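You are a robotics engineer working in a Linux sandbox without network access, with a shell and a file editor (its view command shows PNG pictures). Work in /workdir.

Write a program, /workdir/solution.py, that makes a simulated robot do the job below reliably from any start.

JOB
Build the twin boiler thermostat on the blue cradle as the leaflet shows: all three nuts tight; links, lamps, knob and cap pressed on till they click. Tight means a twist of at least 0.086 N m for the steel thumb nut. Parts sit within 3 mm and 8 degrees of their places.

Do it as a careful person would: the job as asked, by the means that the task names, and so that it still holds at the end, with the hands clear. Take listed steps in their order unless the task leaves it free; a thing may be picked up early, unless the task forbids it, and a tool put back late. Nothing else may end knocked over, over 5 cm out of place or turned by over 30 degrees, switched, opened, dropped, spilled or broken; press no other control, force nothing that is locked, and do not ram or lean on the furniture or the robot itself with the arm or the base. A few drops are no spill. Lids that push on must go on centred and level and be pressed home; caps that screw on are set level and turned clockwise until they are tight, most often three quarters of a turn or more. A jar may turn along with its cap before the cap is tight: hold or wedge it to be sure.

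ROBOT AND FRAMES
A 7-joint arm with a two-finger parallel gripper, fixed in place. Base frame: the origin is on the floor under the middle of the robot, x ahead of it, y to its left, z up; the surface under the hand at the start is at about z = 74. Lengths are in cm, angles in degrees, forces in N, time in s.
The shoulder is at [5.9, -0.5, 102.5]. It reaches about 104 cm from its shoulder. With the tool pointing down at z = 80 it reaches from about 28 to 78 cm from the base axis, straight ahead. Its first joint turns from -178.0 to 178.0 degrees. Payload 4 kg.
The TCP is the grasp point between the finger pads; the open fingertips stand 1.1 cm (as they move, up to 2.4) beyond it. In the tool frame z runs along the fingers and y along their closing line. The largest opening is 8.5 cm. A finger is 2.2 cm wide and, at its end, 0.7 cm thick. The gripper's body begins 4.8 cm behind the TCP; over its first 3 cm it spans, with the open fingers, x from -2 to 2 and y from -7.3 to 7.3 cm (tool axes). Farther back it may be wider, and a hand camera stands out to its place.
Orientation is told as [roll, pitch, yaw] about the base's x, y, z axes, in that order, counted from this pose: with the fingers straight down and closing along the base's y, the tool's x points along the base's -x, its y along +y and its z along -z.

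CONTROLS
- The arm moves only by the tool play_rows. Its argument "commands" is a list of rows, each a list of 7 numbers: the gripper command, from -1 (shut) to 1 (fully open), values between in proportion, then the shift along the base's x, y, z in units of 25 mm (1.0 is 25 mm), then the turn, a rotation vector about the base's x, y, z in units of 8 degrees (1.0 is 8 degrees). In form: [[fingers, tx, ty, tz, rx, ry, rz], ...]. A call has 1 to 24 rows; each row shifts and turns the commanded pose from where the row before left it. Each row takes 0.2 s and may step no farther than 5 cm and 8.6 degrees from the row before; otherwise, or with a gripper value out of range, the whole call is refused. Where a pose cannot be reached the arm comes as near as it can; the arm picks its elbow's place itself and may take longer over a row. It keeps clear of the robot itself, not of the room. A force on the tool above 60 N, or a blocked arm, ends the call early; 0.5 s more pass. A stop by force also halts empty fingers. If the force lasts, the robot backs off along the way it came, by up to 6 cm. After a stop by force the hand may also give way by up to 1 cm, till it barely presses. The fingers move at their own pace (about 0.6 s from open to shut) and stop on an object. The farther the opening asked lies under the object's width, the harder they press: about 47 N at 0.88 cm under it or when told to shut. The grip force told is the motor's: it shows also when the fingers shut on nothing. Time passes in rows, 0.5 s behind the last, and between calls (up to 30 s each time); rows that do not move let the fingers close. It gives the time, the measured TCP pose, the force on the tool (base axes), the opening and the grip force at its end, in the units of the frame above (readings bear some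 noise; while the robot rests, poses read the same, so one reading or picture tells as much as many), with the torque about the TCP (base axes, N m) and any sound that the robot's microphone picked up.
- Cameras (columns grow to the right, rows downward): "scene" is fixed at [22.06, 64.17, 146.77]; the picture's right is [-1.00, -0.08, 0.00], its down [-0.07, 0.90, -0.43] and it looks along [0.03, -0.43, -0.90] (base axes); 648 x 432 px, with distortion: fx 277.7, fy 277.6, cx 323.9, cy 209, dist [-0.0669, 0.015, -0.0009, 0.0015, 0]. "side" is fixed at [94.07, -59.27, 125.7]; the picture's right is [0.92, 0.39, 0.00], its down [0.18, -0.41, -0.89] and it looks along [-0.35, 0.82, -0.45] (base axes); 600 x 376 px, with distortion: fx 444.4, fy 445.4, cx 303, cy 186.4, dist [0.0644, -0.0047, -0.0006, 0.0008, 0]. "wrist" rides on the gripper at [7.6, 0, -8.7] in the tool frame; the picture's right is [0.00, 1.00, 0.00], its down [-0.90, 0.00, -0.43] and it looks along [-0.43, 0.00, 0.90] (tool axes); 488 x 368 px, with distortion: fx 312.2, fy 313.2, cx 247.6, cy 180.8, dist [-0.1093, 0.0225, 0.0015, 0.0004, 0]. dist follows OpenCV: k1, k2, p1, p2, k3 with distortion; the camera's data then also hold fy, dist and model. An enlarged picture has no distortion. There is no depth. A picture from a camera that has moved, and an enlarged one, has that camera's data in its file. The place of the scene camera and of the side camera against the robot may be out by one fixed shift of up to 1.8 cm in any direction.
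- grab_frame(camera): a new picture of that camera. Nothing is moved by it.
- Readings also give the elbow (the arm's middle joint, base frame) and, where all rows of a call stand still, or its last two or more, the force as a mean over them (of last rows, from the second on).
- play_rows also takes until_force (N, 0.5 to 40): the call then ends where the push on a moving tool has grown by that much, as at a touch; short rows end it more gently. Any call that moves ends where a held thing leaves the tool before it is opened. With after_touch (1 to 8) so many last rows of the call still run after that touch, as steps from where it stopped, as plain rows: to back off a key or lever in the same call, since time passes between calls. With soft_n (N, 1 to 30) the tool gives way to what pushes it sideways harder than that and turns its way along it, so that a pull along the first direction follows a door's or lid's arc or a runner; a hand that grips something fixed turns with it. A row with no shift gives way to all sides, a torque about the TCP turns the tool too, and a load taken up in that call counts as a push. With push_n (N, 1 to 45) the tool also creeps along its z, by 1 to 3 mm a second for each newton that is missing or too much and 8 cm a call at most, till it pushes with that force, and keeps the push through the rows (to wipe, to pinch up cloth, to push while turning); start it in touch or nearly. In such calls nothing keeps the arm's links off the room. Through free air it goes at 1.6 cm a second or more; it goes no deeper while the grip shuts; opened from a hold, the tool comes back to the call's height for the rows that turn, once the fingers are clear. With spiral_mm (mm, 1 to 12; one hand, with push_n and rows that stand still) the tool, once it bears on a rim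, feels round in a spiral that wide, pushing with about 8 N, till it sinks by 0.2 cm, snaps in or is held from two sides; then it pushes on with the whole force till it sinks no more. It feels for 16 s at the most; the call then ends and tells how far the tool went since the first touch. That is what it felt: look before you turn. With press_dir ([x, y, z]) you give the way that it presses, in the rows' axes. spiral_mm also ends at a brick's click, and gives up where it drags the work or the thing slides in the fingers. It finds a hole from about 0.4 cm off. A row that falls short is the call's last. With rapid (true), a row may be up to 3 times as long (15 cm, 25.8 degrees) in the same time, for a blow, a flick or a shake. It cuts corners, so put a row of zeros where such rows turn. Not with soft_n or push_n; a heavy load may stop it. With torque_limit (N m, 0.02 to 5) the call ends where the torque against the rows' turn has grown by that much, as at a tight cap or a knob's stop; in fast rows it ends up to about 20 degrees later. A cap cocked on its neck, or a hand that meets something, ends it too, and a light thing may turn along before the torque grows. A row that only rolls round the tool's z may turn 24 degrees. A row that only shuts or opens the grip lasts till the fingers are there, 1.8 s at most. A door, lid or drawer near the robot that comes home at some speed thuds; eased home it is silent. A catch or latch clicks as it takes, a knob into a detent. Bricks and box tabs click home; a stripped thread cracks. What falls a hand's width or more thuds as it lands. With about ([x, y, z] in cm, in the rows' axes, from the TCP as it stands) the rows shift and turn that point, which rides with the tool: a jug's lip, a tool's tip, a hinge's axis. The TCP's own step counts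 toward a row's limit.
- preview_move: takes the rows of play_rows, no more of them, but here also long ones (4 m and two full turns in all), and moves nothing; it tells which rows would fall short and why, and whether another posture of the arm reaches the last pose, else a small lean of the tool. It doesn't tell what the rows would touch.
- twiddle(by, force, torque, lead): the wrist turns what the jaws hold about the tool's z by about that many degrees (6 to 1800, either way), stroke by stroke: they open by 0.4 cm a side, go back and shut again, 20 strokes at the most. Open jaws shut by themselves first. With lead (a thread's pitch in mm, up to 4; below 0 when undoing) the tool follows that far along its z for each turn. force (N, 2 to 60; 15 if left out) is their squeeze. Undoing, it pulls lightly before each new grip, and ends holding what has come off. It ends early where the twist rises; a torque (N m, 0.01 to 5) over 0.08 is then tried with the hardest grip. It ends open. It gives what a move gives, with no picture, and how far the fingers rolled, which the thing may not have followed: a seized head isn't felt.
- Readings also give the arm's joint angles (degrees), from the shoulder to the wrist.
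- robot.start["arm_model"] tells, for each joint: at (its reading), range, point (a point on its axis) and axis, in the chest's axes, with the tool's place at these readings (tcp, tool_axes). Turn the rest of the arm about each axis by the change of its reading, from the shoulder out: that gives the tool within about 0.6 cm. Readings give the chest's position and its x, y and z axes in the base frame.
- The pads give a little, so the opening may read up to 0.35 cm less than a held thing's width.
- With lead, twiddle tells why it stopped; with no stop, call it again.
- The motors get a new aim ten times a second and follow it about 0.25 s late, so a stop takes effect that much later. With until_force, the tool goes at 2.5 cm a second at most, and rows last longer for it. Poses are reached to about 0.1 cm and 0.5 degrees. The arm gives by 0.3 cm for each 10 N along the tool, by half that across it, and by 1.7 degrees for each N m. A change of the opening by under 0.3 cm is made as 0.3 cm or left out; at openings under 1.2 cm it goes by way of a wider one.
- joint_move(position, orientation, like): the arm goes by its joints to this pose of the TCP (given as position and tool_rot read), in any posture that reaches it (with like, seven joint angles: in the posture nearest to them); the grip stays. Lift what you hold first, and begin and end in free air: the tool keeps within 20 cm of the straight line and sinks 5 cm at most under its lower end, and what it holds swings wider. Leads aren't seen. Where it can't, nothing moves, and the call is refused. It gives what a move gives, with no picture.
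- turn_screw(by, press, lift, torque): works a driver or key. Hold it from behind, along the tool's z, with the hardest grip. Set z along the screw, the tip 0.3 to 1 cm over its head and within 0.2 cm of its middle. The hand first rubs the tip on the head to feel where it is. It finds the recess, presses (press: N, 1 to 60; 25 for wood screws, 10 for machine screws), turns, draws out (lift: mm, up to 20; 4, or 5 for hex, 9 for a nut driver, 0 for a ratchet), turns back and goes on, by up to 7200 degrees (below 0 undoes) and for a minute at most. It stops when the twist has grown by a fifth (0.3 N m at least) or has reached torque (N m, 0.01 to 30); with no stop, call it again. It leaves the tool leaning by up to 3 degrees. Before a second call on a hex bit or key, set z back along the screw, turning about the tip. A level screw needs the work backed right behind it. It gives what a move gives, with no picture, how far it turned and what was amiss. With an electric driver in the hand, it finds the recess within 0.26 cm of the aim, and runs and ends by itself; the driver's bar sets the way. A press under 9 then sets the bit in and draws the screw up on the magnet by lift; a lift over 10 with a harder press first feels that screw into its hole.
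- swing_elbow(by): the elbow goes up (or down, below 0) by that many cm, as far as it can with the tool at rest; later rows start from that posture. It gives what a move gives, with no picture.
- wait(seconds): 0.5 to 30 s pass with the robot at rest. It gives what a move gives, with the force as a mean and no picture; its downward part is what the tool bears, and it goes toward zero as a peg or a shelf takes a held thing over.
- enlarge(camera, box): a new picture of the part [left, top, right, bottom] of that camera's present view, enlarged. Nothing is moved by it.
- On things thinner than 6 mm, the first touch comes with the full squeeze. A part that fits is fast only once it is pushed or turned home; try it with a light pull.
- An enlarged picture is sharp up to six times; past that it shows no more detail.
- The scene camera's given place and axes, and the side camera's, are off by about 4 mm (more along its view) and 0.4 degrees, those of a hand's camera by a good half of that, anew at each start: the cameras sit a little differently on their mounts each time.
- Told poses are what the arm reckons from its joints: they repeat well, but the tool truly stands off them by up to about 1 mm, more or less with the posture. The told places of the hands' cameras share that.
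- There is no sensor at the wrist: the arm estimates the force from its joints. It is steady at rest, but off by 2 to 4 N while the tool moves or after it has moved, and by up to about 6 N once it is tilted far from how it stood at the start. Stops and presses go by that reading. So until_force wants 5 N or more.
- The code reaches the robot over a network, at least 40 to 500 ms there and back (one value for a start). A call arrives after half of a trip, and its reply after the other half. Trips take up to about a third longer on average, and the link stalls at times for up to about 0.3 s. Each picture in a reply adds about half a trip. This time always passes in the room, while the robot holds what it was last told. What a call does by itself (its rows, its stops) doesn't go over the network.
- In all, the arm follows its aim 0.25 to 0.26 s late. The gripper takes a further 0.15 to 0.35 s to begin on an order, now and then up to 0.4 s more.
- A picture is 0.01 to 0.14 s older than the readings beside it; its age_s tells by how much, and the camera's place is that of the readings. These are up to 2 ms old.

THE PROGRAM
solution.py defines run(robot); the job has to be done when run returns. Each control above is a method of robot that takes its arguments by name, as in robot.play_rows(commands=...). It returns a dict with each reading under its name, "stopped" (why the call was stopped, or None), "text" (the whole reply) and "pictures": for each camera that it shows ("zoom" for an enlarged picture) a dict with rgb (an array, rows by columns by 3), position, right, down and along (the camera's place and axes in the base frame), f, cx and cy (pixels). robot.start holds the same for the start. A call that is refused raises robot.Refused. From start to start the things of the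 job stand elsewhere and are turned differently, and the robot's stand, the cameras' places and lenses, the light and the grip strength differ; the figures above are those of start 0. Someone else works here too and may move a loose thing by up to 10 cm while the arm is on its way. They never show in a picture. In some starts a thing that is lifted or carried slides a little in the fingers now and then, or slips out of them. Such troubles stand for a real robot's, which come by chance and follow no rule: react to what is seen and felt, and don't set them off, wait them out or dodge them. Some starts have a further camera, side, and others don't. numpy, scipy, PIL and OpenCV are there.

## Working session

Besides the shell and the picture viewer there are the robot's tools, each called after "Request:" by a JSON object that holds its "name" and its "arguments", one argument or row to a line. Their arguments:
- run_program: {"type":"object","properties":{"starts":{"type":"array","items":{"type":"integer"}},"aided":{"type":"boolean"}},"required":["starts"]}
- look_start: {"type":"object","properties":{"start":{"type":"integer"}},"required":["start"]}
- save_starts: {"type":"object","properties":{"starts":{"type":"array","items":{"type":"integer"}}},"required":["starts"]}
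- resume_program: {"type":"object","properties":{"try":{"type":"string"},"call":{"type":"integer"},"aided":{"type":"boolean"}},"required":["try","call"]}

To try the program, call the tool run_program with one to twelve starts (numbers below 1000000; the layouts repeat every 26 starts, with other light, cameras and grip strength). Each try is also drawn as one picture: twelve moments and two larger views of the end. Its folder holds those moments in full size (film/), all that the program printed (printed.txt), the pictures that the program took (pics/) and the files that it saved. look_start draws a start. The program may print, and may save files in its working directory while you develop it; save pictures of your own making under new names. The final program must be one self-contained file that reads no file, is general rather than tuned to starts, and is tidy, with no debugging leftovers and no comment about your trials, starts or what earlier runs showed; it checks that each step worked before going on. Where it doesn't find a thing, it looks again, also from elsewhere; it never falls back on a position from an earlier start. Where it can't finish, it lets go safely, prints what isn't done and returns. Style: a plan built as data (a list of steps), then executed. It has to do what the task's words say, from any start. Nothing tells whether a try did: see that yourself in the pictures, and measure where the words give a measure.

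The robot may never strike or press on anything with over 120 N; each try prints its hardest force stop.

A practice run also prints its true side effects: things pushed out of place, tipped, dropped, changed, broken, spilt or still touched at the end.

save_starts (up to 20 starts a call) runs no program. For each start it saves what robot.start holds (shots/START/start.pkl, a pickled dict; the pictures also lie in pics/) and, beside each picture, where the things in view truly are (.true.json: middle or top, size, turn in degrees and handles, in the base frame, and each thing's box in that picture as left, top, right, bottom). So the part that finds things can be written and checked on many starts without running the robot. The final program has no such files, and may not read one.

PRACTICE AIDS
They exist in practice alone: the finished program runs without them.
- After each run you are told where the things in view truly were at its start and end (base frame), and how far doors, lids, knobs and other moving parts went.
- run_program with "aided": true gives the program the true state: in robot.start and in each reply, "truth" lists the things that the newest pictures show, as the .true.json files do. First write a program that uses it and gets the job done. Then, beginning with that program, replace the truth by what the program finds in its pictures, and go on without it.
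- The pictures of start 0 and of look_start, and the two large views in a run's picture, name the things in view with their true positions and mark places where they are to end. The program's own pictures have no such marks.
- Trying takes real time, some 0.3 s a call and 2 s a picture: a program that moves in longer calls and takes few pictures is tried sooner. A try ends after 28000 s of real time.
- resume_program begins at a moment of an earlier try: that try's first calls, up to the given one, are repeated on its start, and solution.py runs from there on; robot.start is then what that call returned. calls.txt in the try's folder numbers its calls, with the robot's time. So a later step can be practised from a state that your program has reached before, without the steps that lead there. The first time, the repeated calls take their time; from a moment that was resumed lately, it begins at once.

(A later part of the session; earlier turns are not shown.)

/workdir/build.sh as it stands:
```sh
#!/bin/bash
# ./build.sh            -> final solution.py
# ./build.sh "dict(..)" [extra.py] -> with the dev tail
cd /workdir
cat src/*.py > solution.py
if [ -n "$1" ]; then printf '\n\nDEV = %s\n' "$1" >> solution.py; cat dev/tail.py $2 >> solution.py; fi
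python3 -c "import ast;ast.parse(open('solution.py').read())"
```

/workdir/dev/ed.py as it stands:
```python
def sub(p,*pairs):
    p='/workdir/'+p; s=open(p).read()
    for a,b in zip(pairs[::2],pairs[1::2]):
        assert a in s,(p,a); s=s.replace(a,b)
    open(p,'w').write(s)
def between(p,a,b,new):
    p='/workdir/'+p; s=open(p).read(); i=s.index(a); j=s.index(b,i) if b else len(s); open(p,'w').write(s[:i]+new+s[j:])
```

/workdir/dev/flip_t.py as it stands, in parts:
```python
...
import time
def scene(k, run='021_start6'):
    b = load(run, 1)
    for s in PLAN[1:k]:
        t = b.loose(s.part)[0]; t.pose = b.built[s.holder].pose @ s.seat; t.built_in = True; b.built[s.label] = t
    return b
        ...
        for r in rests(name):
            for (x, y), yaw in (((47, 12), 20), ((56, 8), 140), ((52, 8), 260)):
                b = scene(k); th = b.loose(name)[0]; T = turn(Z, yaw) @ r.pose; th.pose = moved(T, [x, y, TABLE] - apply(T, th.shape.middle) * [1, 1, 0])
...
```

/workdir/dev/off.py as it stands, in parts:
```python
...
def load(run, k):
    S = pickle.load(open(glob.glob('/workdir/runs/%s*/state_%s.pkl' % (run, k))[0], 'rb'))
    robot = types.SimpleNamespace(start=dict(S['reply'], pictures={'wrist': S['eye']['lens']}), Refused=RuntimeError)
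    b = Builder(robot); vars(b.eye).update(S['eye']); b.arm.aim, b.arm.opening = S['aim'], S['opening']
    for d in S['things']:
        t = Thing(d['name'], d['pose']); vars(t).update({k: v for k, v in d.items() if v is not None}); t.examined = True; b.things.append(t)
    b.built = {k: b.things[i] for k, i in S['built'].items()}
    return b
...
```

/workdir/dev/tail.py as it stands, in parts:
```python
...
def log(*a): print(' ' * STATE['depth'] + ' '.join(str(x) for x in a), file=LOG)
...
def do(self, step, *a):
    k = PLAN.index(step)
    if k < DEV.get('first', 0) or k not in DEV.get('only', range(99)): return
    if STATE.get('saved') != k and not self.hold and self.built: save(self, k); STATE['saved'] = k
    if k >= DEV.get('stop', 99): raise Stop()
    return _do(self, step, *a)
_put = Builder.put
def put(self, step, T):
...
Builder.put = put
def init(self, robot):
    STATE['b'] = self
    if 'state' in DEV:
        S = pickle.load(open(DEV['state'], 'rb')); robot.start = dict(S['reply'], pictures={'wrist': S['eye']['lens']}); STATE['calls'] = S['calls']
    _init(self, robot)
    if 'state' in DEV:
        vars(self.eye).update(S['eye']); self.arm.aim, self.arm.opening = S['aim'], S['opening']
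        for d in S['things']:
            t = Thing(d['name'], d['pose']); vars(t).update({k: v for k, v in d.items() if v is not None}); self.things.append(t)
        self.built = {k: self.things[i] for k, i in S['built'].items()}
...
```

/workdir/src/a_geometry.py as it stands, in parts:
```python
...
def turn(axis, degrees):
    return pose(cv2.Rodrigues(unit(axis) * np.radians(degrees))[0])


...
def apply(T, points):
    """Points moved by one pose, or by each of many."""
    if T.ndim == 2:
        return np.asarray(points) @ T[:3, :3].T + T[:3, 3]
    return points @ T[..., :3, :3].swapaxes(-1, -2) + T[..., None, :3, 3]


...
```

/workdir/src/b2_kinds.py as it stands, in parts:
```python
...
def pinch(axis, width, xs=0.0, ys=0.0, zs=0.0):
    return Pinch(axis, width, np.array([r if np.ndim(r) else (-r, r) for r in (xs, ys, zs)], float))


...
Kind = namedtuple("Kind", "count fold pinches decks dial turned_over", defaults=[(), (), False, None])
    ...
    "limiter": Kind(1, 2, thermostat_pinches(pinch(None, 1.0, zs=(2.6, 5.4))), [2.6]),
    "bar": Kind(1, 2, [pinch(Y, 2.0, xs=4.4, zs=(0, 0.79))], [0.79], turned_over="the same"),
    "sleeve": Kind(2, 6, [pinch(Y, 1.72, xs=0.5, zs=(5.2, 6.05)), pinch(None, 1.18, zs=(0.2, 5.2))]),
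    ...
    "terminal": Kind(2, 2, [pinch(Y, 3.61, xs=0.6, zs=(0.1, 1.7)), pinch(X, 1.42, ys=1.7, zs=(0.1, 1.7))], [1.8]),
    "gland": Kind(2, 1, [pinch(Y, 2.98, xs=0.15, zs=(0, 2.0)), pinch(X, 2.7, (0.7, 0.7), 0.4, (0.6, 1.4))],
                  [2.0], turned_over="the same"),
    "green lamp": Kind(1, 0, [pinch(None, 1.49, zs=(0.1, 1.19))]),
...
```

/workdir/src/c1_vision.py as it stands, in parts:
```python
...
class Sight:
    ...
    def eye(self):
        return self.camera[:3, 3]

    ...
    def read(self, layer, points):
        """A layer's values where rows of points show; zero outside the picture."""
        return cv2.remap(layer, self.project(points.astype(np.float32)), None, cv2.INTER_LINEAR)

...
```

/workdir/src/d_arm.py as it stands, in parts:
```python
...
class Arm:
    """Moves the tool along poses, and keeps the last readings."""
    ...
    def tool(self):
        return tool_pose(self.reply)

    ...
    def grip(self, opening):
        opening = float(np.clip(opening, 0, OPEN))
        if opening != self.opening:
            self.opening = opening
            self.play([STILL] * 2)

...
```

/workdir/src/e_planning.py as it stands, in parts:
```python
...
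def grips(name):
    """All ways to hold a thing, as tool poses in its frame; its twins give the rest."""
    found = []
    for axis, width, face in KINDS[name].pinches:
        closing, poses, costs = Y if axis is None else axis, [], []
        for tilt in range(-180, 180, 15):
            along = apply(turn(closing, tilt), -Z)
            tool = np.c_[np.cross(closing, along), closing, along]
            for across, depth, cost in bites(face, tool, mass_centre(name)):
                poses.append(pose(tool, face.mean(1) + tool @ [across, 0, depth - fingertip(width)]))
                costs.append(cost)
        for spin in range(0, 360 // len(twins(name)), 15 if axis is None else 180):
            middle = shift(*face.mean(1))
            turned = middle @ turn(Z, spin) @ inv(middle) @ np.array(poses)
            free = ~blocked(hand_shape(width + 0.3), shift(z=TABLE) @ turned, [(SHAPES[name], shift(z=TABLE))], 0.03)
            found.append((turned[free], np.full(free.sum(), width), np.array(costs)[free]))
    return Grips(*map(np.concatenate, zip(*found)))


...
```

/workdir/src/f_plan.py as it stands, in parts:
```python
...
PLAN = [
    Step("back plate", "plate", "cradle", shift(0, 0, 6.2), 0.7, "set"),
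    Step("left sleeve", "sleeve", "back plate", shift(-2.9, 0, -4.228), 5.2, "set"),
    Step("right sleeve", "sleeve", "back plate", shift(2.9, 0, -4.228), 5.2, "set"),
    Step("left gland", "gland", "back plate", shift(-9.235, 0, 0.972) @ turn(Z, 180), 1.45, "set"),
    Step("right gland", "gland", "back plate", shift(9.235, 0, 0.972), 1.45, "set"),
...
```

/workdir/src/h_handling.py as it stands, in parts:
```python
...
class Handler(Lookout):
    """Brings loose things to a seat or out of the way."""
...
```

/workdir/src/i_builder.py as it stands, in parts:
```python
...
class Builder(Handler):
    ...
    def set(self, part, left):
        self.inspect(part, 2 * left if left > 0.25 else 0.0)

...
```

```bash
cd /workdir && cat src/g_senses.py src/h_handling.py
```

```text
# ---------------------------------------------------------------------------------------------
# Keeping track of the bench
# ---------------------------------------------------------------------------------------------
SURVEY = [(8, 55, -10), (42, 55, -10), (76, 55, -10), (80, 72, 5), (55, 72, 5), (28, 72, 5), (2, 72, 5)]
TILES = [(0, 0, 1, 1), (0, 0.03, 0.575, 0.6), (0.425, 0.03, 1, 0.6)]
Hold = namedtuple("Hold", "thing grip width")


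class Lookout:
    """Knows where the things are, moves the hand clear of them, and looks for those that are lost."""

    def __init__(self, robot):
        self.arm = Arm(robot)
        self.eye = Eye(self.arm)
        self.things, self.hold, self.lost, self.mirages = [], None, None, []

    def others(self, *things):
        return bodies(self.things, things + (self.hold[:1] if self.hold else ()))

    def loose(self, name=None):
        return [t for t in self.things if t.kind.pinches and not t.built_in and name in (None, t.name)]

    def lose(self, thing, near):
        self.things.remove(thing)
        self.hold, self.lost = None, near

    def check_hold(self):
        if self.hold and self.arm.width < self.hold.width - 0.42:
            thing = self.hold.thing
            self.lose(thing, self.arm.tool[:3, 3])
            raise Trouble(f"the {thing.name} slipped out of the fingers")

    def travel(self, goal):
        arm = self.arm
        if distance(arm.aim, goal) < 0.3 and norm(turn_between(arm.aim, goal)) < 1:
            return
        movers = [(hand_shape(round(max(arm.opening, arm.width), 1)), np.eye(4))]
        movers += [(self.hold.thing.shape, inv(self.hold.grip))] if self.hold else []
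        stopped = arm.follow(route(arm.aim, goal, movers, self.others()))
        self.check_hold()
        if stopped or distance(arm.tool, goal) > 1 or norm(turn_between(arm.tool, goal)) > 3:
            arm.follow([raised(arm.aim, TABLE + 28)])
            arm.unwind()
            self.check_hold()
            raise Trouble(f"the arm did not arrive ({stopped or 'out of reach'})")

    def straighten(self):
        """Unwinds the arm if it needs it, where it is or else over the middle of the bench."""
        for T in (raised(self.arm.aim, TABLE + 28), self.eye.viewpoint(BENCH_SIDE, 60, TABLE + 44, 0)):
            if self.arm.wound_up:
                self.travel(T)
                self.arm.unwind()
                self.check_hold()

    def look_down(self, point, height, slant=0):
        """Takes the camera that far above a point, to see it at that slant, or as near to there as the arm reaches."""
        x, y, _ = point - SHOULDER
        views = [(lean, self.eye.viewpoint(heading([x, y]), np.hypot(x, y) - 2 - height * np.tan(np.radians(lean)),
                                           point[2] + height, lean)) for lean in range(-30, 40, 5)]
        self.travel(raised(min(views, key=lambda view: ((view[0] - slant) / 15) ** 2 + min(2 * strain(view[1]), 9))[1], 0))
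        self.arm.grip(OPEN)

    def survey(self, aside=0):
        """Looks over the whole bench, from viewpoints that far aside of the usual ones, and takes stock."""
        shots = []
        for bearing, radius, lean in SURVEY:
            self.travel(self.eye.viewpoint(bearing + aside, radius, TABLE + 44, lean))
            self.arm.grip(OPEN)
            shots += [self.eye.shoot(box) for box in TILES]
        first = not self.things
        if first:
            self.eye.calibrate(shots[::len(TILES)])
        sights = [self.eye.develop(shot) for shot in shots]
        self.things = self.things or [find_bench(sights[::len(TILES)])]
        self.take_stock(sights, first)

    def look_round(self):
        """Takes stock near where something was lost."""
        self.look_down(np.r_[self.lost[:2], TABLE], 38)
        self.lost = None
        self.take_stock([self.eye.develop(self.eye.shoot(box)) for box in TILES])

    def take_stock(self, sights, first=False):
        """Drops the things that aren't where they were, and adds the missing ones that show."""
        for thing in self.loose():
            views = best_views(thing.shape, thing.pose, sights)
            fit = fit_pose(thing.shape, thing.pose, views, Leeway([0.15] * 3 + [0.5] * 3), self.others(thing))
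            if fit.shown > 0.6 and fit.quality < FOUND + 0.1:
                self.things.remove(thing)
        for sight in sights:
            strike_off(sight, self.things)
        for fallen, (name, kind) in itertools.product([False] * first + [True], KINDS.items()):
            for _ in range(kind.count - sum(t.name == name for t in self.things)):
                matches = [Thing(name, fit.pose) for fit in find(name, sights, self.things, fallen) if fit.quality > FOUND]
                matches = [t for t in matches if not any(m.name == name and norm(m.middle - t.middle) < 2 for m in self.mirages)]
                if not matches:
                    break
                thing = matches[0]
                self.place_model(thing, thing.pose, next((t.pose for t in self.things if t.name == "tray"), thing.pose))
                thing.examined, thing.tumbled = not fallen and thing.pose[2, 2] > 0.9, fallen
                self.things.append(thing)
                for sight in sights:
                    strike_off(sight, [thing])

    def place_model(self, thing, T, model):
        """Takes over a measured pose, laid level if it nearly is, and turned like the model."""
        level = levelled(thing.name, T, [t for t in self.things if t is not thing])
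        thing.pose = like(thing.name, T if level is None else level, model)
        return level is not None

    def relocate(self, thing):
        """Measures a loose thing anew from where the hand is, and tells if it is there."""
        sight, others = self.eye.look_at(thing.shape, thing.pose, margin=1.5), self.others(thing)
        lean = 1.0 if levelled(thing.name, thing.pose, self.things) is not None else 4.0
        fit = find_pose(thing.shape, thing.pose, [sight], Leeway([0.35, 0.35, 0.2, lean, lean, 5]), others)
        if fit.support < (0.4 if fit.quality > 0.45 else 0.7):
            return False
        if self.place_model(thing, fit.pose, thing.pose):
            flat = fit_pose(thing.shape, thing.pose, [sight], Leeway([0.3, 0.3, 0.03, 0.02, 0.02, 3]), others)
            thing.pose = like(thing.name, flat.pose, thing.pose)
        return True

    def examine(self, thing):
        """Looks at a loose thing from above, to tell which way it lies."""
        self.look_down(thing.middle, 24 + 0.5 * thing.shape.radius)
        sight, rest = self.eye.look_at(thing.shape, thing.pose, margin=3), [t for t in self.things if t is not thing]
        strike_off(sight, rest)
        matches = sorted(find(thing.name, [sight], rest, True, thing.middle),
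                         key=lambda fit: -fit.quality * (1 + 0.03 * fit.pose[:3, 2] @ thing.pose[:3, 2]))
        if not matches or matches[0].quality < FOUND:
            self.mirages.append(thing)
            self.lose(thing, thing.middle)
            raise Trouble(f"the {thing.name} is not where it was")
        if not self.place_model(thing, matches[0].pose, thing.pose):
            self.look_down(thing.middle, 20 + 0.5 * thing.shape.radius, slant=25)
            sights = [sight, self.eye.look_at(thing.shape, thing.pose, margin=2)]
            fit = find_pose(thing.shape, thing.pose, sights, Leeway([0.3, 0.3, 0.6, 6, 6, 6]), self.others(thing))
            self.place_model(thing, fit.pose, thing.pose)
        thing.examined = thing.tumbled = True

    def measure_hold(self):
        """Measures how the thing lies in the fingers: as it was taken, slid along them, or swung round."""
        thing, grip, width = self.hold
        tool, others = self.arm.tool, self.others()
        T, axes = tool @ inv(grip), tool[:3, :3]
        sideways = 0.03 + 0.4 * max(abs(tool[2, 0]), abs((thing.pose @ grip)[2, 0]))
        sight, slide = self.eye.look_at(thing.shape, T, margin=1.5), Leeway([sideways, 0.05, 0.5, 1, 8, 2], axes)
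        fit = fit_pose(thing.shape, T, [sight], Leeway([0.05, 0.05, 0.07, 0.5, 1, 1], axes), others)
        for swings in ([0], range(-60, 61, 20)):
            for swung in (spun(T, a * axes[:, 1], apply(tool, (fingertip(width) - 0.5) * Z)) for a in swings):
                slid = find_pose(thing.shape, swung, [sight], slide, others)
                fit = slid if slid.support > fit.support + 0.08 else fit
            if fit.support > 0.5:
                break
        self.hold = Hold(thing, inv(fit.pose) @ tool, width)

    def measure_holder(self, holder, lookouts, least):
        """Measures what a thing is to go on, from postures like that at the seat; tells if it showed that well."""
        group = [t for t in self.things if t.built_in] if holder.built_in else [holder]
        main = next(t for name in ("hood", "plate", "cradle", holder.name) for t in group if t.name == name)
        stages = [(main, group, [0.2, 0.2, 0.02, 0.05, 0.05, 0.5]), (holder, [holder], [0.05, 0.05, 0.02, 0.2, 0.2, 1])]
        stages, views = stages[:1 + (holder is not main)], []
        for tool in lookouts:
            self.travel(tool)
            views.append([self.eye.look_at(body.shape, body.pose, self.hold) for body, _, _ in stages])
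        for (body, moving, leeway), sights in zip(stages, zip(*views)):
            fit = (find_pose if body is main else fit_pose)(body.shape, body.pose, sights, Leeway(leeway), self.others(body))
            if fit.support < least:
                return body is not main
            change = fit.pose @ inv(body.pose)
            for thing in moving:
                thing.pose = change @ thing.pose
        return True

    def inspect(self, thing, rise=0.0, proud=0.3):
        """Checks that a thing, which may stand up to the rise above its place, is there and no higher than proud."""
        halfway, leeway = moved(thing.pose, rise / 2 * Z), Leeway([0.08, 0.08, 0.04 + rise / 2, 1, 1, 2])
        sights = []
        for again in (False, True):
            if again:
                self.look_down(thing.middle, 18 + thing.shape.radius, slant=15)
            sights.append(self.eye.look_at(thing.shape, thing.pose))
            fit = find_pose(thing.shape, halfway, sights, leeway, self.others(thing))
            off = apply(fit.pose, thing.shape.middle) - thing.middle
            if fit.support > 0.45 and norm(off[:2]) < 0.28 and off[2] < proud and angle(fit.pose[:3, 2], Z) < 6:
                return
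        thing.examined = self.relocate(thing)
        if not thing.examined:
            self.lose(thing, thing.middle)
        raise Trouble(f"the {thing.name} does not sit in its place")


# ---------------------------------------------------------------------------------------------
# Taking things and putting them down
# ---------------------------------------------------------------------------------------------
DROP = 0.25          # how far above its place a thing may be let go


class Handler(Lookout):
    """Brings loose things to a seat or out of the way."""

    def choose_grip(self, thing, seat, things):
        """The grip and its width with which to take a thing from among these things, if there is one."""
        if way_out(thing, things) is None or hardship(thing.name, thing.pose, bodies(things, [thing])) >= 30:
            return None, None
        choice, rise = (np.inf,), depth_in(thing, things) + 1.5
        if seat:
            choice = Prospects(thing, things, seat, []).best_grip(rise, thing.shunned)
        if choice[0] > REGRIP + 3:
            choice = Prospects(thing, things, seat, stations(thing, things)).best_grip(rise, thing.shunned)
        return choice[1:]

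    def make_room(self, thing, seat):
        """Does something about a thing that cannot be taken as it lies."""
        if thing.shunned:
            thing.shunned = []
            return
        neighbours = [(gap((thing.shape, thing.pose), (t.shape, t.pose), 6), t) for t in self.loose() if t is not thing]
        neighbours = [t for space, t in sorted(neighbours, key=lambda pair: pair[0]) if space < 6]
        for gone in [[t] for t in neighbours] + [neighbours] * (len(neighbours) > 1):
            if self.choose_grip(thing, seat, [t for t in self.things if t not in gone])[0] is not None:
                for other in gone:
                    if self.choose_grip(other, None, self.things)[0] is not None:
                        self.carry(other, None)
                        return
        self.drag(thing)

    def drag(self, thing):
        """Slides a thing under the fingertips to where it is easier to take."""
        arm, plan = self.arm, best_drag(thing, self.things)
        if plan is None:
            raise Trouble(f"the {thing.name} cannot be taken where it lies")
        opening, tool, way = plan
        planned, arm.opening, thing.examined = thing.pose, max(opening, 3.0), False
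        self.travel(raised(tool, tool[2, 3] + 5))
        if self.relocate(thing) and distance(thing.pose, planned) < 1:
            arm.grip(opening)
            self.travel(moved(tool, thing.pose[:3, 3] - planned[:3, 3] + 1.2 * Z))
            hold = inv(thing.pose) @ arm.aim
            thing.dragged_from.append(thing.pose)
            arm.drag(way[1:])
            thing.pose = moved(arm.aim @ inv(hold), (thing.pose - arm.aim @ inv(hold))[2, 3] * Z)
            arm.follow([moved(arm.aim, 3 * Z)])

    def line_up(self, thing, seat):
        """Brings the open fingers over a thing, and gives the grip and its width."""
        for attempt in range(7):
            if not thing.examined:
                self.examine(thing)
            grip, width = self.choose_grip(thing, seat, self.things)
            if grip is None:
                self.make_room(thing, seat)
                continue
            planned, self.arm.opening = thing.pose @ grip, width + SPARE
            self.travel(planned @ shift(z=-5))
            if not self.relocate(thing):
                thing.examined, thing.shunned = False, thing.shunned + [planned] * attempt
            elif (distance(thing.pose @ grip, planned) < 1.0
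                  and np.isfinite(crowding(thing.pose @ grip, width, self.others(thing), 1.5))):
                return grip, width
        raise Trouble(f"no way is found to take the {thing.name}")

    def take(self, thing, seat):
        """Takes hold of a thing in a way that suits the seat, and lifts it."""
        arm, (grip, width) = self.arm, self.line_up(thing, seat)
        tool = thing.pose @ grip
        arm.follow([tool @ shift(z=-2.5)])
        met = arm.follow([tool], stride=0.5, until_force=9)
        if not met:
            arm.grip(width - 0.9)
        if met or abs(arm.width - width + 0.05) > 0.3:
            empty = arm.width < width - 0.7
            arm.grip(width + SPARE)
            self.back_off()
            if empty and thing.shunned:
                self.mirages.append(thing)
                self.lose(thing, thing.middle)
            thing.examined, thing.shunned = False, thing.shunned + [tool]
            raise Trouble(f"the fingers did not close on the {thing.name} as they should")
        self.hold = Hold(thing, grip @ shift(*(inv(tool) @ arm.tool)[:3, 3] * [1, 0, 1]), width)
        thing.shunned = []
        arm.follow([moved(tool, by) for by in way_out(thing, self.things, tool, width) or [1.5 * Z]], stride=1.0)
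        self.check_hold()

    def choose_place(self, seat):
        """The place to which the held thing goes next, and its pose there: at worst, back where it was."""
        thing, grip, width = self.hold
        if seat:
            cost, place, T = Prospects(thing, self.things, seat, []).best_place(grip, width, drop=DROP)
            if cost < REGRIP + 3:
                return place, T
        for goal in [seat] * bool(seat) + [None]:
            _, place, T = Prospects(thing, self.things, goal, stations(thing, self.things)).best_place(grip, width, drop=DROP)
            if place:
                return place, T
        return Place(thing.pose, depth_in(thing, self.things)), thing.pose

    def bring(self, seat):
        """Carries the held thing over the seat, or over a place on the way to it, and lines it up."""
        thing = self.hold.thing
        for _ in range(3):
            place, T = self.choose_place(seat)
            hover, twin = moved(T, (place.stroke + 1.5) * Z) @ self.hold.grip, inv(place.pose) @ T
            if place.holder:
                aside = [raised(moved(hover @ shift(0, 12 * s, -2), Z), hover[2, 3]) for s in BOTH]
                if thing.shape.radius > 8 or not self.measure_holder(place.holder, [hover], 0.54):
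                    self.measure_holder(place.holder, aside, 0.4)
            self.travel(hover)
            self.measure_hold()
            T = place.pose @ twin
            if np.isfinite(crowding(moved(T, (place.drop + DROP) * Z) @ self.hold.grip, self.hold.width, self.others(), place.stroke)):
                break
        for height, stride in ((1.2, 1.0), (0.35, 0.5)):
            self.arm.follow([moved(T, (place.stroke + height) * Z) @ self.hold.grip], stride)
            self.check_hold()
        return place, T

    def height_over(self, T):
        return (self.arm.tool @ inv(self.hold.grip))[2, 3] - T[2, 3]

    def lower(self, T, stroke):
        """Lowers the held thing till it touches, and tells how far above the pose T it has stopped."""
        arm = self.arm
        for height, stride in [(stroke - 0.7, 0.15), (0.3, 0.5)] * bool(stroke > 2) + [(-0.6, 0.15)]:
            if self.height_over(T) > height + 0.1:
                if arm.follow([moved(arm.aim, (height - self.height_over(T)) * Z)], stride, until_force=7):
                    break
        self.check_hold()
        return self.height_over(T)

    def insert(self, T, stroke, proud):
        """Lowers the held thing to about that far above the pose T, feeling its way in if it catches.

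        A thing that is well in but stops a little higher may only have slid in the fingers.
        """
        left = self.lower(T, stroke)
        for _ in range(3):
            if left < proud or self.arm.clicked:
                return
            guided = self.arm.feel_in(0.2)
            before, left = left, self.lower(T, stroke)
            if left > before - 0.1 or guided and left < proud + 0.15:
                break
        if left > np.clip(stroke - 0.1, proud, proud + 0.45) and not self.arm.clicked:
            self.draw_back(T, stroke)

    def draw_back(self, T, stroke, upside_down=False):
        """Lifts the held thing off a place into which it does not go.

        One that has tumbled, looks nearly alike both ways and is refused twice is taken to be upside down.
        """
        (thing, grip, width), left = self.hold, self.height_over(T)
        self.arm.follow([moved(self.arm.aim, (stroke + 1.5 - left) * Z)], stride=1.0)
        thing.refusals += 1
        if upside_down or thing.tumbled and thing.kind.turned_over == "nearly" and thing.refusals % 2 == 0:
            thing.pose, self.hold = thing.pose @ overturn(thing.name), Hold(thing, overturn(thing.name) @ grip, width)
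            raise Trouble(f"the {thing.name} seems to be upside down")
        raise Trouble(f"the {thing.name} stops {left:.1f} cm above its place")

    def let_go(self, T):
        thing, _, width = self.hold
        self.arm.grip(width + 0.7)
        thing.pose, self.hold = T, None

    def back_off(self):
        self.arm.follow([self.arm.tool @ shift(z=-5)], stride=1.5)

    def carry(self, thing, seat):
        """Takes a thing over its seat, by way of other places if it has to be taken anew; with no seat, aside."""
        for _ in range(4):
            if not self.hold:
                self.take(thing, seat)
            place, T = self.bring(seat)
            if place is seat:
                return T
            self.insert(T, place.stroke, 0.6 if place.holder else 2.0)
            self.let_go(T)
            self.back_off()
            thing.put_down.append(T)
            if seat is None:
                return T
        raise Trouble(f"the {thing.name} could not be turned the right way")
```

```bash
cd /workdir && cat src/i_builder.py dev/off.py; ls runs runs/026* | head -80
```

```text
# ---------------------------------------------------------------------------------------------
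# Doing the steps
# ---------------------------------------------------------------------------------------------
SWEEP = 100          # degrees that the fingers turn a nut in one stroke
PITCH = 0.08         # of the studs' thread
THREAD = 0.48        # how far above its seat a nut meets the thread
TIGHT = 0.12         # N m, with a margin over the twist that the job asks for
PUSH = 51            # N, the hardest push on a part that is to click
ATTEMPTS = 8


class Builder(Handler):
    def __init__(self, robot):
        super().__init__(robot)
        self.built = {}

    def put(self, step, T):
        """Lowers the held part onto its seat and lets it go; tells how high above the seat it was felt to be."""
        arm = self.arm
        arm.clicked = False
        self.insert(T, step.stroke, {"set": 0.25, "press": 0.45, "screw": THREAD + 0.15}[step.finish])
        if step.finish == "press" and not arm.clicked:
            arm.push_home(self.height_over(T), PUSH - 10)
            if not arm.clicked and self.height_over(T) > 0.5:
                self.draw_back(T, step.stroke)
        if step.finish == "screw":
            if self.hold.thing.tumbled and self.height_over(T) < THREAD / 2.5:
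                self.draw_back(T, step.stroke, upside_down=True)
            arm.follow([moved(spun(arm.aim, -SWEEP * Z, T[:3, 3]), -0.2 * Z)])
        left = self.height_over(T)
        self.let_go(T)
        self.back_off()
        return left

    def set(self, part, left):
        self.inspect(part, 2 * left if left > 0.25 else 0.0)

    def press(self, part, left):
        """Presses on a part's top with the shut fingers, unless it has clicked already."""
        arm, top = self.arm, part.pose @ shift(z=part.shape.high[2] + fingertip(0))
        if arm.clicked:
            return
        self.inspect(part, left + 0.3, left + 0.6)
        tool = min((top @ turn(Z, a) @ DOWN for a in range(0, 360, 15)),
                   key=lambda T: norm(turn_between(arm.tool, T)) / 90 + strain(T)
                   - 5 * room(hand_shape(0.0), moved(T, -0.3 * Z), self.others(part), 0.4))
        arm.grip(0)
        self.travel(moved(tool, 2.5 * Z))
        arm.push_home(arm.tool[2, 3] - tool[2, 3], PUSH)
        self.back_off()
        arm.grip(OPEN / 2)
        if not arm.clicked:
            raise Trouble(f"the {part.name} does not click home")

    def screw(self, nut, left):
        """Runs a nut down with light strokes, and has the wrist confirm that it is tight."""
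        self.inspect(nut, left + 0.3, left + 0.7)
        arm, axis, width, others = self.arm, nut.pose[:3, 3], nut.kind.pinches[0].width, self.others(nut)
        homes = [moved(turn(Z, a) @ DOWN, axis + (fingertip(width) + 0.3) * Z) for a in range(0, 360, 10)]
        home = min(homes, key=lambda T: norm(turn_between(arm.tool, T)) / 200 + max(
            min(crowding(tool, width, others, 2) + strain(tool), 9)
            for tool in (spun(T, -a * Z, axis) for a in range(0, SWEEP + 1, 25))))
        arm.opening, tight = width + 0.7, False
        self.travel(moved(home, 4 * Z))
        for turned in range(SWEEP, int(1.7 * 360 * THREAD / PITCH), 2 * SWEEP):
            arm.follow([home], stride=1.0)
            if turned > 0.8 * 360 * THREAD / PITCH or nut.turnings:
                arm.follow([spun(home, -0.3 * SWEEP * Z, axis)])
                tight = arm.tighten(0.4 * SWEEP, TIGHT, PITCH)
                if tight:
                    break
                arm.follow([home])
            arm.spin(width, SWEEP, 2)
        nut.turnings += 1
        self.back_off()
        if not tight:
            if nut.tumbled and nut.turnings % 2 == 0:
                nut.pose = nut.pose @ overturn(nut.name)
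            raise Trouble("the nut does not get tight")
        self.inspect(nut, THREAD)

    def clear_seat(self, part, seat):
        """Puts aside the loose things that would be in the part's way, or shut in by it."""
        placed = Thing(part.name, seat.pose)
        for thing in self.loose():
            space = [gap((placed.shape, placed.pose), (thing.shape, moved(thing.pose, rise * Z)), 8) for rise in range(9)]
            if thing is not part and space[0] < 8:
                before = [t for t in self.things if t is not part]
                if min(space) < 0.3 or (self.choose_grip(thing, None, before + [placed])[0] is None
                                        and self.choose_grip(thing, None, before)[0] is not None):
                    self.carry(thing, None)

    def stock_up(self, name, attempt):
        """Looks for what is lost, and for the part that is needed if it isn't known where it is."""
        lost = self.lost is not None
        if lost:
            self.look_round()
        missing = any(sum(t.name == key for t in self.things) < kind.count for key, kind in KINDS.items())
        if lost and missing or not self.loose(name) or "cradle" not in self.built:
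            self.survey(6 * (attempt % 3 - 1) if attempt else 0)
        for cradle in (t for t in self.things if t.name == "cradle"):
            cradle.built_in, self.built["cradle"] = True, cradle
        if not self.loose(name) or "cradle" not in self.built:
            self.mirages = []
            raise Trouble(f"the {name if 'cradle' in self.built else 'cradle'} is not to be seen")

    def do(self, step, attempt):
        self.straighten()
        if self.hold and (self.hold.thing.name != step.part or attempt % 3 == 2):
            self.carry(self.hold.thing, None)
        if not self.hold:
            self.stock_up(step.part, attempt)
        seat = Place(step.seat, step.stroke, LEAN[step.finish], self.built[step.holder], SWEEP * (step.finish == "screw"))
        part = self.hold.thing if self.hold else min(self.loose(step.part), key=lambda t: distance(t.pose, seat.pose))
        x, y, z = part.pose[:3, 3] - seat.pose[:3, 3]
        begun = (not self.hold and step.finish != "set" and np.hypot(x, y) < 0.35 and z < step.stroke
                 and angle(part.pose[:3, 2], Z) < 8 and (step.finish == "screw" or attempt % 3 < 2))
        if begun:
            part.pose = like(part.name, seat.pose, part.pose)
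            self.look_down(part.middle, 18)
        elif not self.hold:
            self.clear_seat(part, seat)
        getattr(self, step.finish)(part, max(z, 0.3) if begun else self.put(step, self.carry(part, seat)))
        part.pose, part.built_in, self.built[step.label] = seat.pose, True, part

    def complete(self, step):
        """Does a step, trying again as long as that makes sense, and tells if it is done."""
        self.arm.clicked = False
        for attempt in range(ATTEMPTS):
            try:
                self.do(step, attempt)
                return True
            except (Trouble, self.arm.robot.Refused) as trouble:
                print(f"{step.label}: {trouble}")
        return False

    def withdraw(self):
        """Puts down what the hand still holds, and takes the hand clear."""
        try:
            if self.hold:
                self.carry(self.hold.thing, None)
        except (Trouble, self.arm.robot.Refused) as trouble:
            print(trouble)
        if self.hold:
            self.arm.follow([moved(self.arm.aim, (TABLE - self.arm.aim[2, 3]) * Z)], 0.5, until_force=7)
            self.let_go(self.arm.tool @ inv(self.hold.grip))
            self.back_off()
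        self.arm.follow([raised(self.arm.aim, TABLE + 28)])


def run(robot):
    builder = Builder(robot)
    for number, step in enumerate(PLAN):
        if not builder.complete(step):
            print("Not done:", ", ".join(rest.label for rest in PLAN[number:]))
            break
    builder.withdraw()
"""Offline: load a state into a Builder without robot."""
import sys, pickle, glob, types, numpy as np
np.set_printoptions(precision=2, suppress=True, linewidth=200)
src = ''.join(open(f).read() for f in sorted(glob.glob('/workdir/src/*.py')))
exec(compile(src, 'src', 'exec'))
def load(run, k):
    S = pickle.load(open(glob.glob('/workdir/runs/%s*/state_%s.pkl' % (run, k))[0], 'rb'))
    robot = types.SimpleNamespace(start=dict(S['reply'], pictures={'wrist': S['eye']['lens']}), Refused=RuntimeError)
    b = Builder(robot); vars(b.eye).update(S['eye']); b.arm.aim, b.arm.opening = S['aim'], S['opening']
    for d in S['things']:
        t = Thing(d['name'], d['pose']); vars(t).update({k: v for k, v in d.items() if v is not None}); t.examined = True; b.things.append(t)
    b.built = {k: b.things[i] for k, i in S['built'].items()}
    return b
def seat_of(b, k):
    s = PLAN[k]; return Place(s.seat, s.stroke, LEAN[s.finish], b.built[s.holder], SWEEP * (s.finish == 'screw'))
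runs:
002_start1
004_start1
005_start2
006_start2
007_start2
008_start0
008_start1
008_start10
008_start11
008_start2
008_start3
008_start4
008_start5
008_start6
008_start7
008_start8
008_start9
009_start0
010_start3
011_start12
011_start14
011_start17
011_start22
011_start23
011_start5
011_start8
011_start9
012_start2
013_start2
014_start2
015_start2
016_start2
017_start2
018_start2
018_start6
019_start2
020_start2
021_start2
021_start6
022_start1
022_start13
022_start2
022_start6
023_start17
024_start21
025_start0
025_start12
025_start21
025_start5
026_start10
026_start11
026_start15
026_start16
026_start18
026_start19
026_start4
026_start7
027_start0
027_start12
027_start14
027_start20
027_start24
027_start25
027_start3
027_start8
028_start24

runs/026_start10:
calls.txt
f001.jpg
f001.pkl
f002.jpg
f002.pkl
f003.jpg
f003.pkl
f004.jpg
f004.pkl
f005.jpg
f005.pkl
```

```bash
cd /workdir && python3 - <<'E'
exec(open('dev/off.py').read())
b = load('026_start4', 1)
for t in b.things: print(t.name, t.middle, t.built_in)
E
```

```text
bench [60.81 53.74 72.5 ] False
cradle [52.43 45.18 77.46] True
tray [68.85 18.79 74.68] False
rack [35.92 71.18 77.1 ] False
leaflet [70.   71.42 87.53] False
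hood [74.46 37.22 76.8 ] False
plate [52.43 45.18 83.92] True
control [17.99 72.51 75.77] False
limiter [42.61 43.44 76.11] False
bar [26.24 66.01 74.4 ] False
sleeve [64.36 51.29 77.04] False
sleeve [36.52 70.65 78.03] False
knob [69.73 16.73 75.37] False
link [60.62 24.63 75.17] False
link [64.16 21.13 75.17] False
terminal [65.21 29.27 75.7 ] False
terminal [68.76 25.74 75.7 ] False
gland [76.77 17.87 75.4 ] False
gland [72.83 21.7  75.4 ] False
green lamp [27.   79.22 80.37] False
red lamp [30.01 76.54 80.37] False
cap [73.19 10.22 75.35] False
nut [66.3  12.53 74.89] False
nut [58.43 20.29 74.89] False
nut [62.37 16.42 74.89] False
```

```bash
cd /workdir && sed -i "s/run='021_start6'/run='026_start4'/; s/((47, 12), 20), ((56, 8), 140), ((52, 8), 260)/((50, 33), 20), ((42, 57), 140), ((30, 56), 260)/" dev/flip_t.py && (timeout 560 python3 -m dev.flip_t 1 3 5 7 12 19 > /tmp/f1.txt 2>&1 & timeout 560 python3 -m dev.flip_t 9 11 16 18 > /tmp/f2.txt 2>&1; wait); cat /tmp/f1.txt /tmp/f2.txt
```

```text
sleeve [0. 0. 1.] st10 1.7:0>0S 2s
sleeve [0. 0. 1.] st10 1.7:0>0S 1s
sleeve [0. 0. 1.] st10 1.7:0>0S 1s
sleeve [-0.86 -0.5   0.05] st22 1.2:3>3(86) 1.2:26>59(0) 1.7:0>0S 17s
sleeve [-0.86 -0.5   0.05] st22 1.2:26>59(0) 1.7:0>0S 9s
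sleeve [-0.86 -0.5   0.05] st22 1.2:26>59(0) 1.7:0>0S 9s
sleeve [ 0.  0. -1.] st15 1.2:45>48(86) 1.2:26>59(0) 1.7:0>0S 15s
sleeve [ 0.  0. -1.] st15 1.2:60>33(86) 1.2:26>59(0) 1.7:0>0S 16s
sleeve [ 0.  0. -1.] st15 1.2:60>33(86) 1.2:26>59(0) 1.7:0>0S 16s
gland [0. 0. 1.] st14 3.0:0>0S 0s
gland [0. 0. 1.] st14 NOGRIP 1s
gland [0. 0. 1.] st14 3.0:0>0S 0s
gland [0.87 0.5  0.  ] st9 NOGRIP 0s
gland [0.87 0.5  0.  ] st9 NOGRIP 0s
gland [0.87 0.5  0.  ] st9 NOGRIP 0s
gland [-0.36  0.93  0.  ] st14 NOGRIP 2s
gland [-0.36  0.93  0.  ] st14 2.7:20>20(90) 2.7:20>20(90) 2.7:48>45(0) 3.0:0>0S 9s
gland [-0.36  0.93  0.  ] st14 2.7:48>45(0) 3.0:0>0S 3s
gland [-0.36 -0.93  0.  ] st14 2.7:20>20(90) 2.7:48>45(0) 3.0:0>0S 6s
gland [-0.36 -0.93  0.  ] st14 2.7:48>45(0) 3.0:0>0S 3s
gland [-0.36 -0.93  0.  ] st14 2.7:25>25(90) 2.7:48>45(0) 3.0:0>0S 6s
gland [ 0.87 -0.5   0.  ] st9 NOGRIP 0s
gland [ 0.87 -0.5   0.  ] st9 NOGRIP 0s
gland [ 0.87 -0.5   0.  ] st9 NOGRIP 0s
gland [1. 0. 0.] st21 3.0:0>0(90) 3.0:30>59(0) 3.0:0>0S 6s
gland [1. 0. 0.] st21 NOGRIP 2s
gland [1. 0. 0.] st21 3.0:0>0(90) 3.0:30>59(0) 3.0:0>0S 6s
gland [-1.  0.  0.] st16 3.0:0>0(90) 3.0:45>45(0) 3.0:0>0S 6s
gland [-1.  0.  0.] st16 NOGRIP 2s
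gland [-1.  0.  0.] st16 3.0:0>0(90) 3.0:45>45(0) 3.0:0>0S 6s
terminal [0. 0. 1.] st33 3.6:0>0S 1s
terminal [0. 0. 1.] st33 1.4:0>0(0) 3.6:0>0S 5s
terminal [0. 0. 1.] st33 3.6:0>0S 0s
terminal [-1.  0.  0.] st47 3.6:0>0(90) 3.6:45>45S 5s
terminal [-1.  0.  0.] st47 NOGRIP 2s
terminal [-1.  0.  0.] st47 3.6:0>0(90) 3.6:45>45S 4s
terminal [0. 1. 0.] st19 1.4:45>45(0) 3.6:0>0S 5s
terminal [0. 1. 0.] st19 NOGRIP 2s
terminal [0. 1. 0.] st19 1.4:45>45(0) 3.6:0>0S 5s
terminal [ 0.   -0.67 -0.75] st9 3.6:49>60(90) 3.6:45>44S 5s
terminal [ 0.   -0.67 -0.75] st9 1.4:3>3(138) 1.4:18>29(90) 1.4:30>59(0) 3.6:0>0S 13s
terminal [ 0.   -0.67 -0.75] st9 3.6:49>60(90) 3.6:45>44S 5s
link [0. 0. 1.] st28 2.6:0>0S 0s
link [0. 0. 1.] st28 1.1:0>0S 0s
link [0. 0. 1.] st28 2.6:0>0S 0s
link [1. 0. 0.] st41 2.6:0>0(90) 2.6:30>59(0) 2.6:0>0S 7s
link [1. 0. 0.] st41 NOGRIP 0s
link [1. 0. 0.] st41 2.6:0>0(90) 2.6:30>59(0) 2.6:0>0S 7s
link [0. 1. 0.] st20 1.1:45>45(0) 2.6:0>0S 4s
link [0. 1. 0.] st20 NOGRIP 2s
link [0. 1. 0.] st20 1.1:45>45(0) 2.6:0>0S 4s
link [ 0.  0. -1.] st42 1.1:45>45(90) 1.1:45>45(0) 2.6:0>0S 8s
link [ 0.  0. -1.] st42 1.1:0>0(180) 1.1:45>45(90) 1.1:45>45(0) 2.6:0>0S 11s
link [ 0.  0. -1.] st42 1.1:45>45(90) 1.1:45>45(0) 2.6:0>0S 7s
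nut [0. 0. 1.] st64 1.6:0>0S 2s
nut [0. 0. 1.] st64 1.6:0>0S 3s
nut [0. 0. 1.] st64 1.6:0>0S 2s
nut [ 1.  0. -0.] st9 1.6:0>0(90) 1.6:45>45(0) 1.6:0>0S 7s
nut [ 1.  0. -0.] st9 NOGRIP 1s
nut [ 1.  0. -0.] st9 1.6:0>0(90) 1.6:45>45(0) 1.6:0>0S 7s
nut [ 0.  0. -1.] st50 1.6:29>59(90) 1.6:45>45(0) 1.6:0>0S 8s
nut [ 0.  0. -1.] st50 1.6:29>59(90) 1.6:30>59(0) 1.6:0>0S 8s
nut [ 0.  0. -1.] st50 1.6:29>59(90) 1.6:30>59(0) 1.6:0>0S 7s
cap [0. 0. 1.] st37 1.8:0>0S 1s
cap [0. 0. 1.] st37 1.8:0>0S 1s
cap [0. 0. 1.] st37 1.8:0>0S 1s
cap [ 1. -0. -0.] st9 1.8:14>14(90) 1.8:0>0(90) 1.8:30>59(0) 1.8:0>0S 29s
cap [ 1. -0. -0.] st9 NOGRIP 0s
cap [ 1. -0. -0.] st9 1.8:0>0(90) 1.8:0>0(90) 1.8:30>59(0) 1.8:0>0S 28s
cap [ 0.81 -0.   -0.58] st7 1.8:20>14(90) 1.8:0>0(90) 1.8:30>59(0) 1.8:0>0S 29s
cap [ 0.81 -0.   -0.58] st7 1.8:13>29(90) 1.8:30>59(0) 1.8:0>0S 19s
cap [ 0.81 -0.   -0.58] st7 1.8:20>14(90) 1.8:0>0(90) 1.8:30>59(0) 1.8:0>0S 28s
cap [ 0.  0. -1.] st44 1.8:45>44(90) 1.8:0>0(90) 1.8:30>59(0) 1.8:0>0S 30s
cap [ 0.  0. -1.] st44 1.8:45>44(90) 1.8:30>59(0) 1.8:0>0S 19s
cap [ 0.  0. -1.] st44 1.8:45>44(90) 1.8:0>0(90) 1.8:30>59(0) 1.8:0>0S 29s
control [0.   1.   0.02] st28 0.6:59>30S 2s
control [0.   1.   0.02] st28 3.4:1>1(88) 0.6:63>30S 14s
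control [0.   1.   0.02] st28 0.6:59>30S 1s
control [-1.  0.  0.] st26 4.2:0>0(90) 4.2:59>29S 17s
control [-1.  0.  0.] st26 0.6:52>45S 1s
control [-1.  0.  0.] st26 0.6:52>45S 1s
bar [0. 0. 1.] st68 2.0:0>0S 1s
bar [0. 0. 1.] st68 NOGRIP 2s
bar [0. 0. 1.] st68 2.0:0>0S 0s
bar [0. 1. 0.] st22 NOGRIP 0s
bar [0. 1. 0.] st22 NOGRIP 0s
bar [0. 1. 0.] st22 NOGRIP 0s
bar [1. 0. 0.] st5 2.0:0>0(90) 2.0:59>29S 4s
bar [1. 0. 0.] st5 2.0:45>44S 1s
bar [1. 0. 0.] st5 2.0:0>0(90) 2.0:59>29S 4s
green lamp [0. 0. 1.] st15 1.5:0>0S 1s
green lamp [0. 0. 1.] st15 1.5:0>0S 1s
green lamp [0. 0. 1.] st15 1.5:0>0S 1s
green lamp [1. 0. 0.] st9 1.5:14>75R 1.5:30>29S 6s
green lamp [1. 0. 0.] st9 NOGRIP 0s
green lamp [1. 0. 0.] st9 1.5:0>0(90) 1.5:45>45(0) 1.5:0>0S 10s
green lamp [ 0.  0. -1.] st26 1.5:45>44(90) 1.5:45>45(0) 1.5:0>0S 11s
green lamp [ 0.  0. -1.] st26 1.5:45>45(90) 1.5:45>45(0) 1.5:0>0S 9s
green lamp [ 0.  0. -1.] st26 1.5:45>45(90) 1.5:14>75R 1.5:30>29S 9s
knob [0. 0. 1.] st61 2.4:0>0S 1s
knob [0. 0. 1.] st61 2.4:0>0S 1s
knob [0. 0. 1.] st61 2.4:0>0S 1s
knob [ 0.93 -0.   -0.37] st6 3.6:8>8(111) 2.4:21>21(111) 2.4:51>59(0) 2.4:0>0S 102s
knob [ 0.93 -0.   -0.37] st6 NOGRIP 15s
knob [ 0.93 -0.   -0.37] st6 3.6:8>8(111) 2.4:66>45(0) 2.4:0>0S 67s
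knob [ 0.    0.01 -1.  ] st46 3.6:44>26(111) 2.4:21>21(111) 2.4:51>59(0) 2.4:0>0S 127s
knob [ 0.    0.01 -1.  ] st46 3.6:0>68(111) 2.4:21>21(111) 2.4:66>45(0) 2.4:0>0S 105s
```

```bash
cd /workdir && cat dev/ed.py all.sh && python3 - <<'E'
exec(open('dev/ed.py').read())
sub('src/b2_kinds.py', '''"bar": Kind(1, 2, [pinch(Y, 2.0, xs=4.4, zs=(0, 0.79))], [0.79], turned_over="the same"),''',
 '''"bar": Kind(1, 2, [pinch(Y, 2.0, xs=4.4, zs=(0, 0.79)), pinch(Z, 0.79, 4.4, 1.0, (0.4, 0.4))], [0.79],
                turned_over="the same"),''')
sub('src/b2_kinds.py', '''pinch(X, 2.7, (0.7, 0.7), 0.4, (0.6, 1.4))],
                  [2.0], turned_over="the same"),''', '''pinch(X, 2.7, (0.7, 0.7), 0.4, (0.6, 1.4)),
                         pinch(Z, 2.0, (-0.1, 0.95), 0.55, (1.0, 1.0))], [2.0], turned_over="the same"),''')
sub('src/e_planning.py', 'along = apply(turn(closing, tilt), -Z)', 'along = apply(turn(closing, tilt), X if closing[2] else -Z)')
E
(timeout 560 python3 -m dev.flip_t 3 > /tmp/f1.txt 2>&1 & timeout 560 python3 -m dev.flip_t 11 > /tmp/f2.txt 2>&1; wait); cat /tmp/f1.txt /tmp/f2.txt
```

```text
def sub(p,*pairs):
    p='/workdir/'+p; s=open(p).read()
    for a,b in zip(pairs[::2],pairs[1::2]):
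        assert a in s,(p,a); s=s.replace(a,b)
    open(p,'w').write(s)
def between(p,a,b,new):
    p='/workdir/'+p; s=open(p).read(); i=s.index(a); j=s.index(b,i) if b else len(s); open(p,'w').write(s[:i]+new+s[j:])
#!/bin/bash
# all.sh N.. : dry runs, two at a time
cd /workdir; echo "$@" | tr ' ' '\n' | OMP_NUM_THREADS=1 xargs -P2 -I{} python3 -m dev.sim {} 2>&1 | cut -c1-${W:-700}
gland [0. 0. 1.] st14 3.0:0>0S 1s
gland [0. 0. 1.] st14 NOGRIP 4s
gland [0. 0. 1.] st14 3.0:0>0S 0s
gland [0.87 0.5  0.  ] st9 2.0:29>0(90) 3.0:30>59(0) 3.0:0>0S 15s
gland [0.87 0.5  0.  ] st9 2.0:0>29(90) 3.0:30>59(0) 3.0:0>0S 15s
gland [0.87 0.5  0.  ] st9 2.0:29>0(90) 3.0:30>59(0) 3.0:0>0S 14s
gland [-0.36  0.93  0.  ] st14 2.0:9>60(90) 3.0:30>59(0) 3.0:0>0S 15s
gland [-0.36  0.93  0.  ] st14 2.7:20>20(90) 2.0:9>60(90) 3.0:45>45(0) 3.0:0>0S 16s
gland [-0.36  0.93  0.  ] st14 2.7:48>45(0) 3.0:0>0S 5s
gland [-0.36 -0.93  0.  ] st14 2.0:54>15(90) 3.0:45>44(0) 3.0:0>0S 10s
gland [-0.36 -0.93  0.  ] st14 2.7:48>45(0) 3.0:0>0S 5s
gland [-0.36 -0.93  0.  ] st14 2.0:9>9(90) 2.7:48>45(0) 3.0:0>0S 9s
gland [ 0.87 -0.5   0.  ] st9 2.0:14>14(90) 3.0:30>59(0) 3.0:0>0S 9s
gland [ 0.87 -0.5   0.  ] st9 2.0:14>15(90) 3.0:30>59(0) 3.0:0>0S 9s
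gland [ 0.87 -0.5   0.  ] st9 2.0:14>14(90) 3.0:30>59(0) 3.0:0>0S 9s
gland [1. 0. 0.] st21 2.0:0>0(90) 3.0:30>59(0) 3.0:0>0S 8s
gland [1. 0. 0.] st21 NOGRIP 2s
gland [1. 0. 0.] st21 2.0:0>0(90) 3.0:30>59(0) 3.0:0>0S 8s
gland [-1.  0.  0.] st16 3.0:0>0(90) 3.0:45>45(0) 3.0:0>0S 8s
gland [-1.  0.  0.] st16 NOGRIP 2s
gland [-1.  0.  0.] st16 3.0:0>0(90) 3.0:45>45(0) 3.0:0>0S 8s
bar [0. 0. 1.] st68 2.0:0>0S 1s
bar [0. 0. 1.] st68 NOGRIP 4s
bar [0. 0. 1.] st68 2.0:0>0S 1s
bar [0. 1. 0.] st22 0.8:14>75(90) 2.0:59>29S 8s
bar [0. 1. 0.] st22 0.8:14>14(90) 0.8:44>45(90) 2.0:59>29S 18s
bar [0. 1. 0.] st22 0.8:14>14(90) 0.8:44>45(90) 2.0:59>29S 17s
bar [1. 0. 0.] st5 0.8:0>0(90) 2.0:59>29S 9s
bar [1. 0. 0.] st5 2.0:45>44S 0s
bar [1. 0. 0.] st5 0.8:0>0(90) 2.0:59>29S 9s
```

```bash
cd /workdir && python3 - <<'E'
exec(open('dev/ed.py').read())
between('dev/tail.py', '_put = Builder.put', 'def init(self, robot):', '''_bring, _follow = Handler.bring, Arm.follow
def bring(self, seat):
    k = STATE['k']; dice = STATE.setdefault('dice', np.random.default_rng(int(abs(self.eye.lens['rgb'].sum())) + DEV.get('seed', 0)))
    if k in DEV.get('drop', ()) and k not in STATE.setdefault('dropped', set()):
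        STATE['dropped'].add(k); STATE['slip'] = dice.random() < DEV.get('chance', 1)
    return _bring(self, seat)
def follow(self, poses, stride=3.5, **o):
    if STATE.get('slip') and len(poses) > 2 and STATE['b'].hold:
        STATE['slip'] = False; i = min(int(STATE['dice'].integers(-len(poses) // 4, len(poses))), len(poses) - 1); i = max(i, 0)
        _follow(self, poses[:i + 1]); w = self.opening; log('DROP', i, len(poses), self.tool[:3, 3]); print('DROP', PLAN[STATE['k']].label)
        self.grip(w + 2.4); self.grip(w); poses = poses[i:]
    return _follow(self, poses, stride, **o)
Handler.bring, Arm.follow = bring, follow
''')
sub('dev/tail.py', "    k = PLAN.index(step)\n    if k < DEV", "    k = STATE['k'] = PLAN.index(step)\n    if k < DEV")
E
time ./all.sh 0 5 2>&1 | tail -20; ./build.sh "dict(keep=1)"
```

```text
== 0 39s back plate: MOVE sleeve(w1.7 t0) take(w5.8 t0) | left terminal block: take(w1.4 t0) take(w3.6 t0) | control thermostat: take(w4.2 t0) take(w4.2 t60) | hood: DRAG hood [96. 17. 77.] [-14.  -5.   0.] r23 t40 2s take(w5.8 t15)
== 5 55s left sleeve: DRAG sleeve [35. 70. 75.] [5. 2. 0.] r0 t20 1s take(w1.2 t18) take(w1.2 t27) take(w1.7 t0) | control thermostat: take(w3.4 t16) take(w0.6 t63) | safety limiter: take(w4.2 t45) take(w4.2 t45) | clamp bar: DRAG bar [33. 82. 74.] [ 1. -5.  0.] r0 t30 1s DRAG bar [34. 77. 74.] [18. -6.  0.] r-0 t30 1s take(w2.0 t45)
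real	0m55.766s
user	1m31.651s
sys	0m2.236s
```

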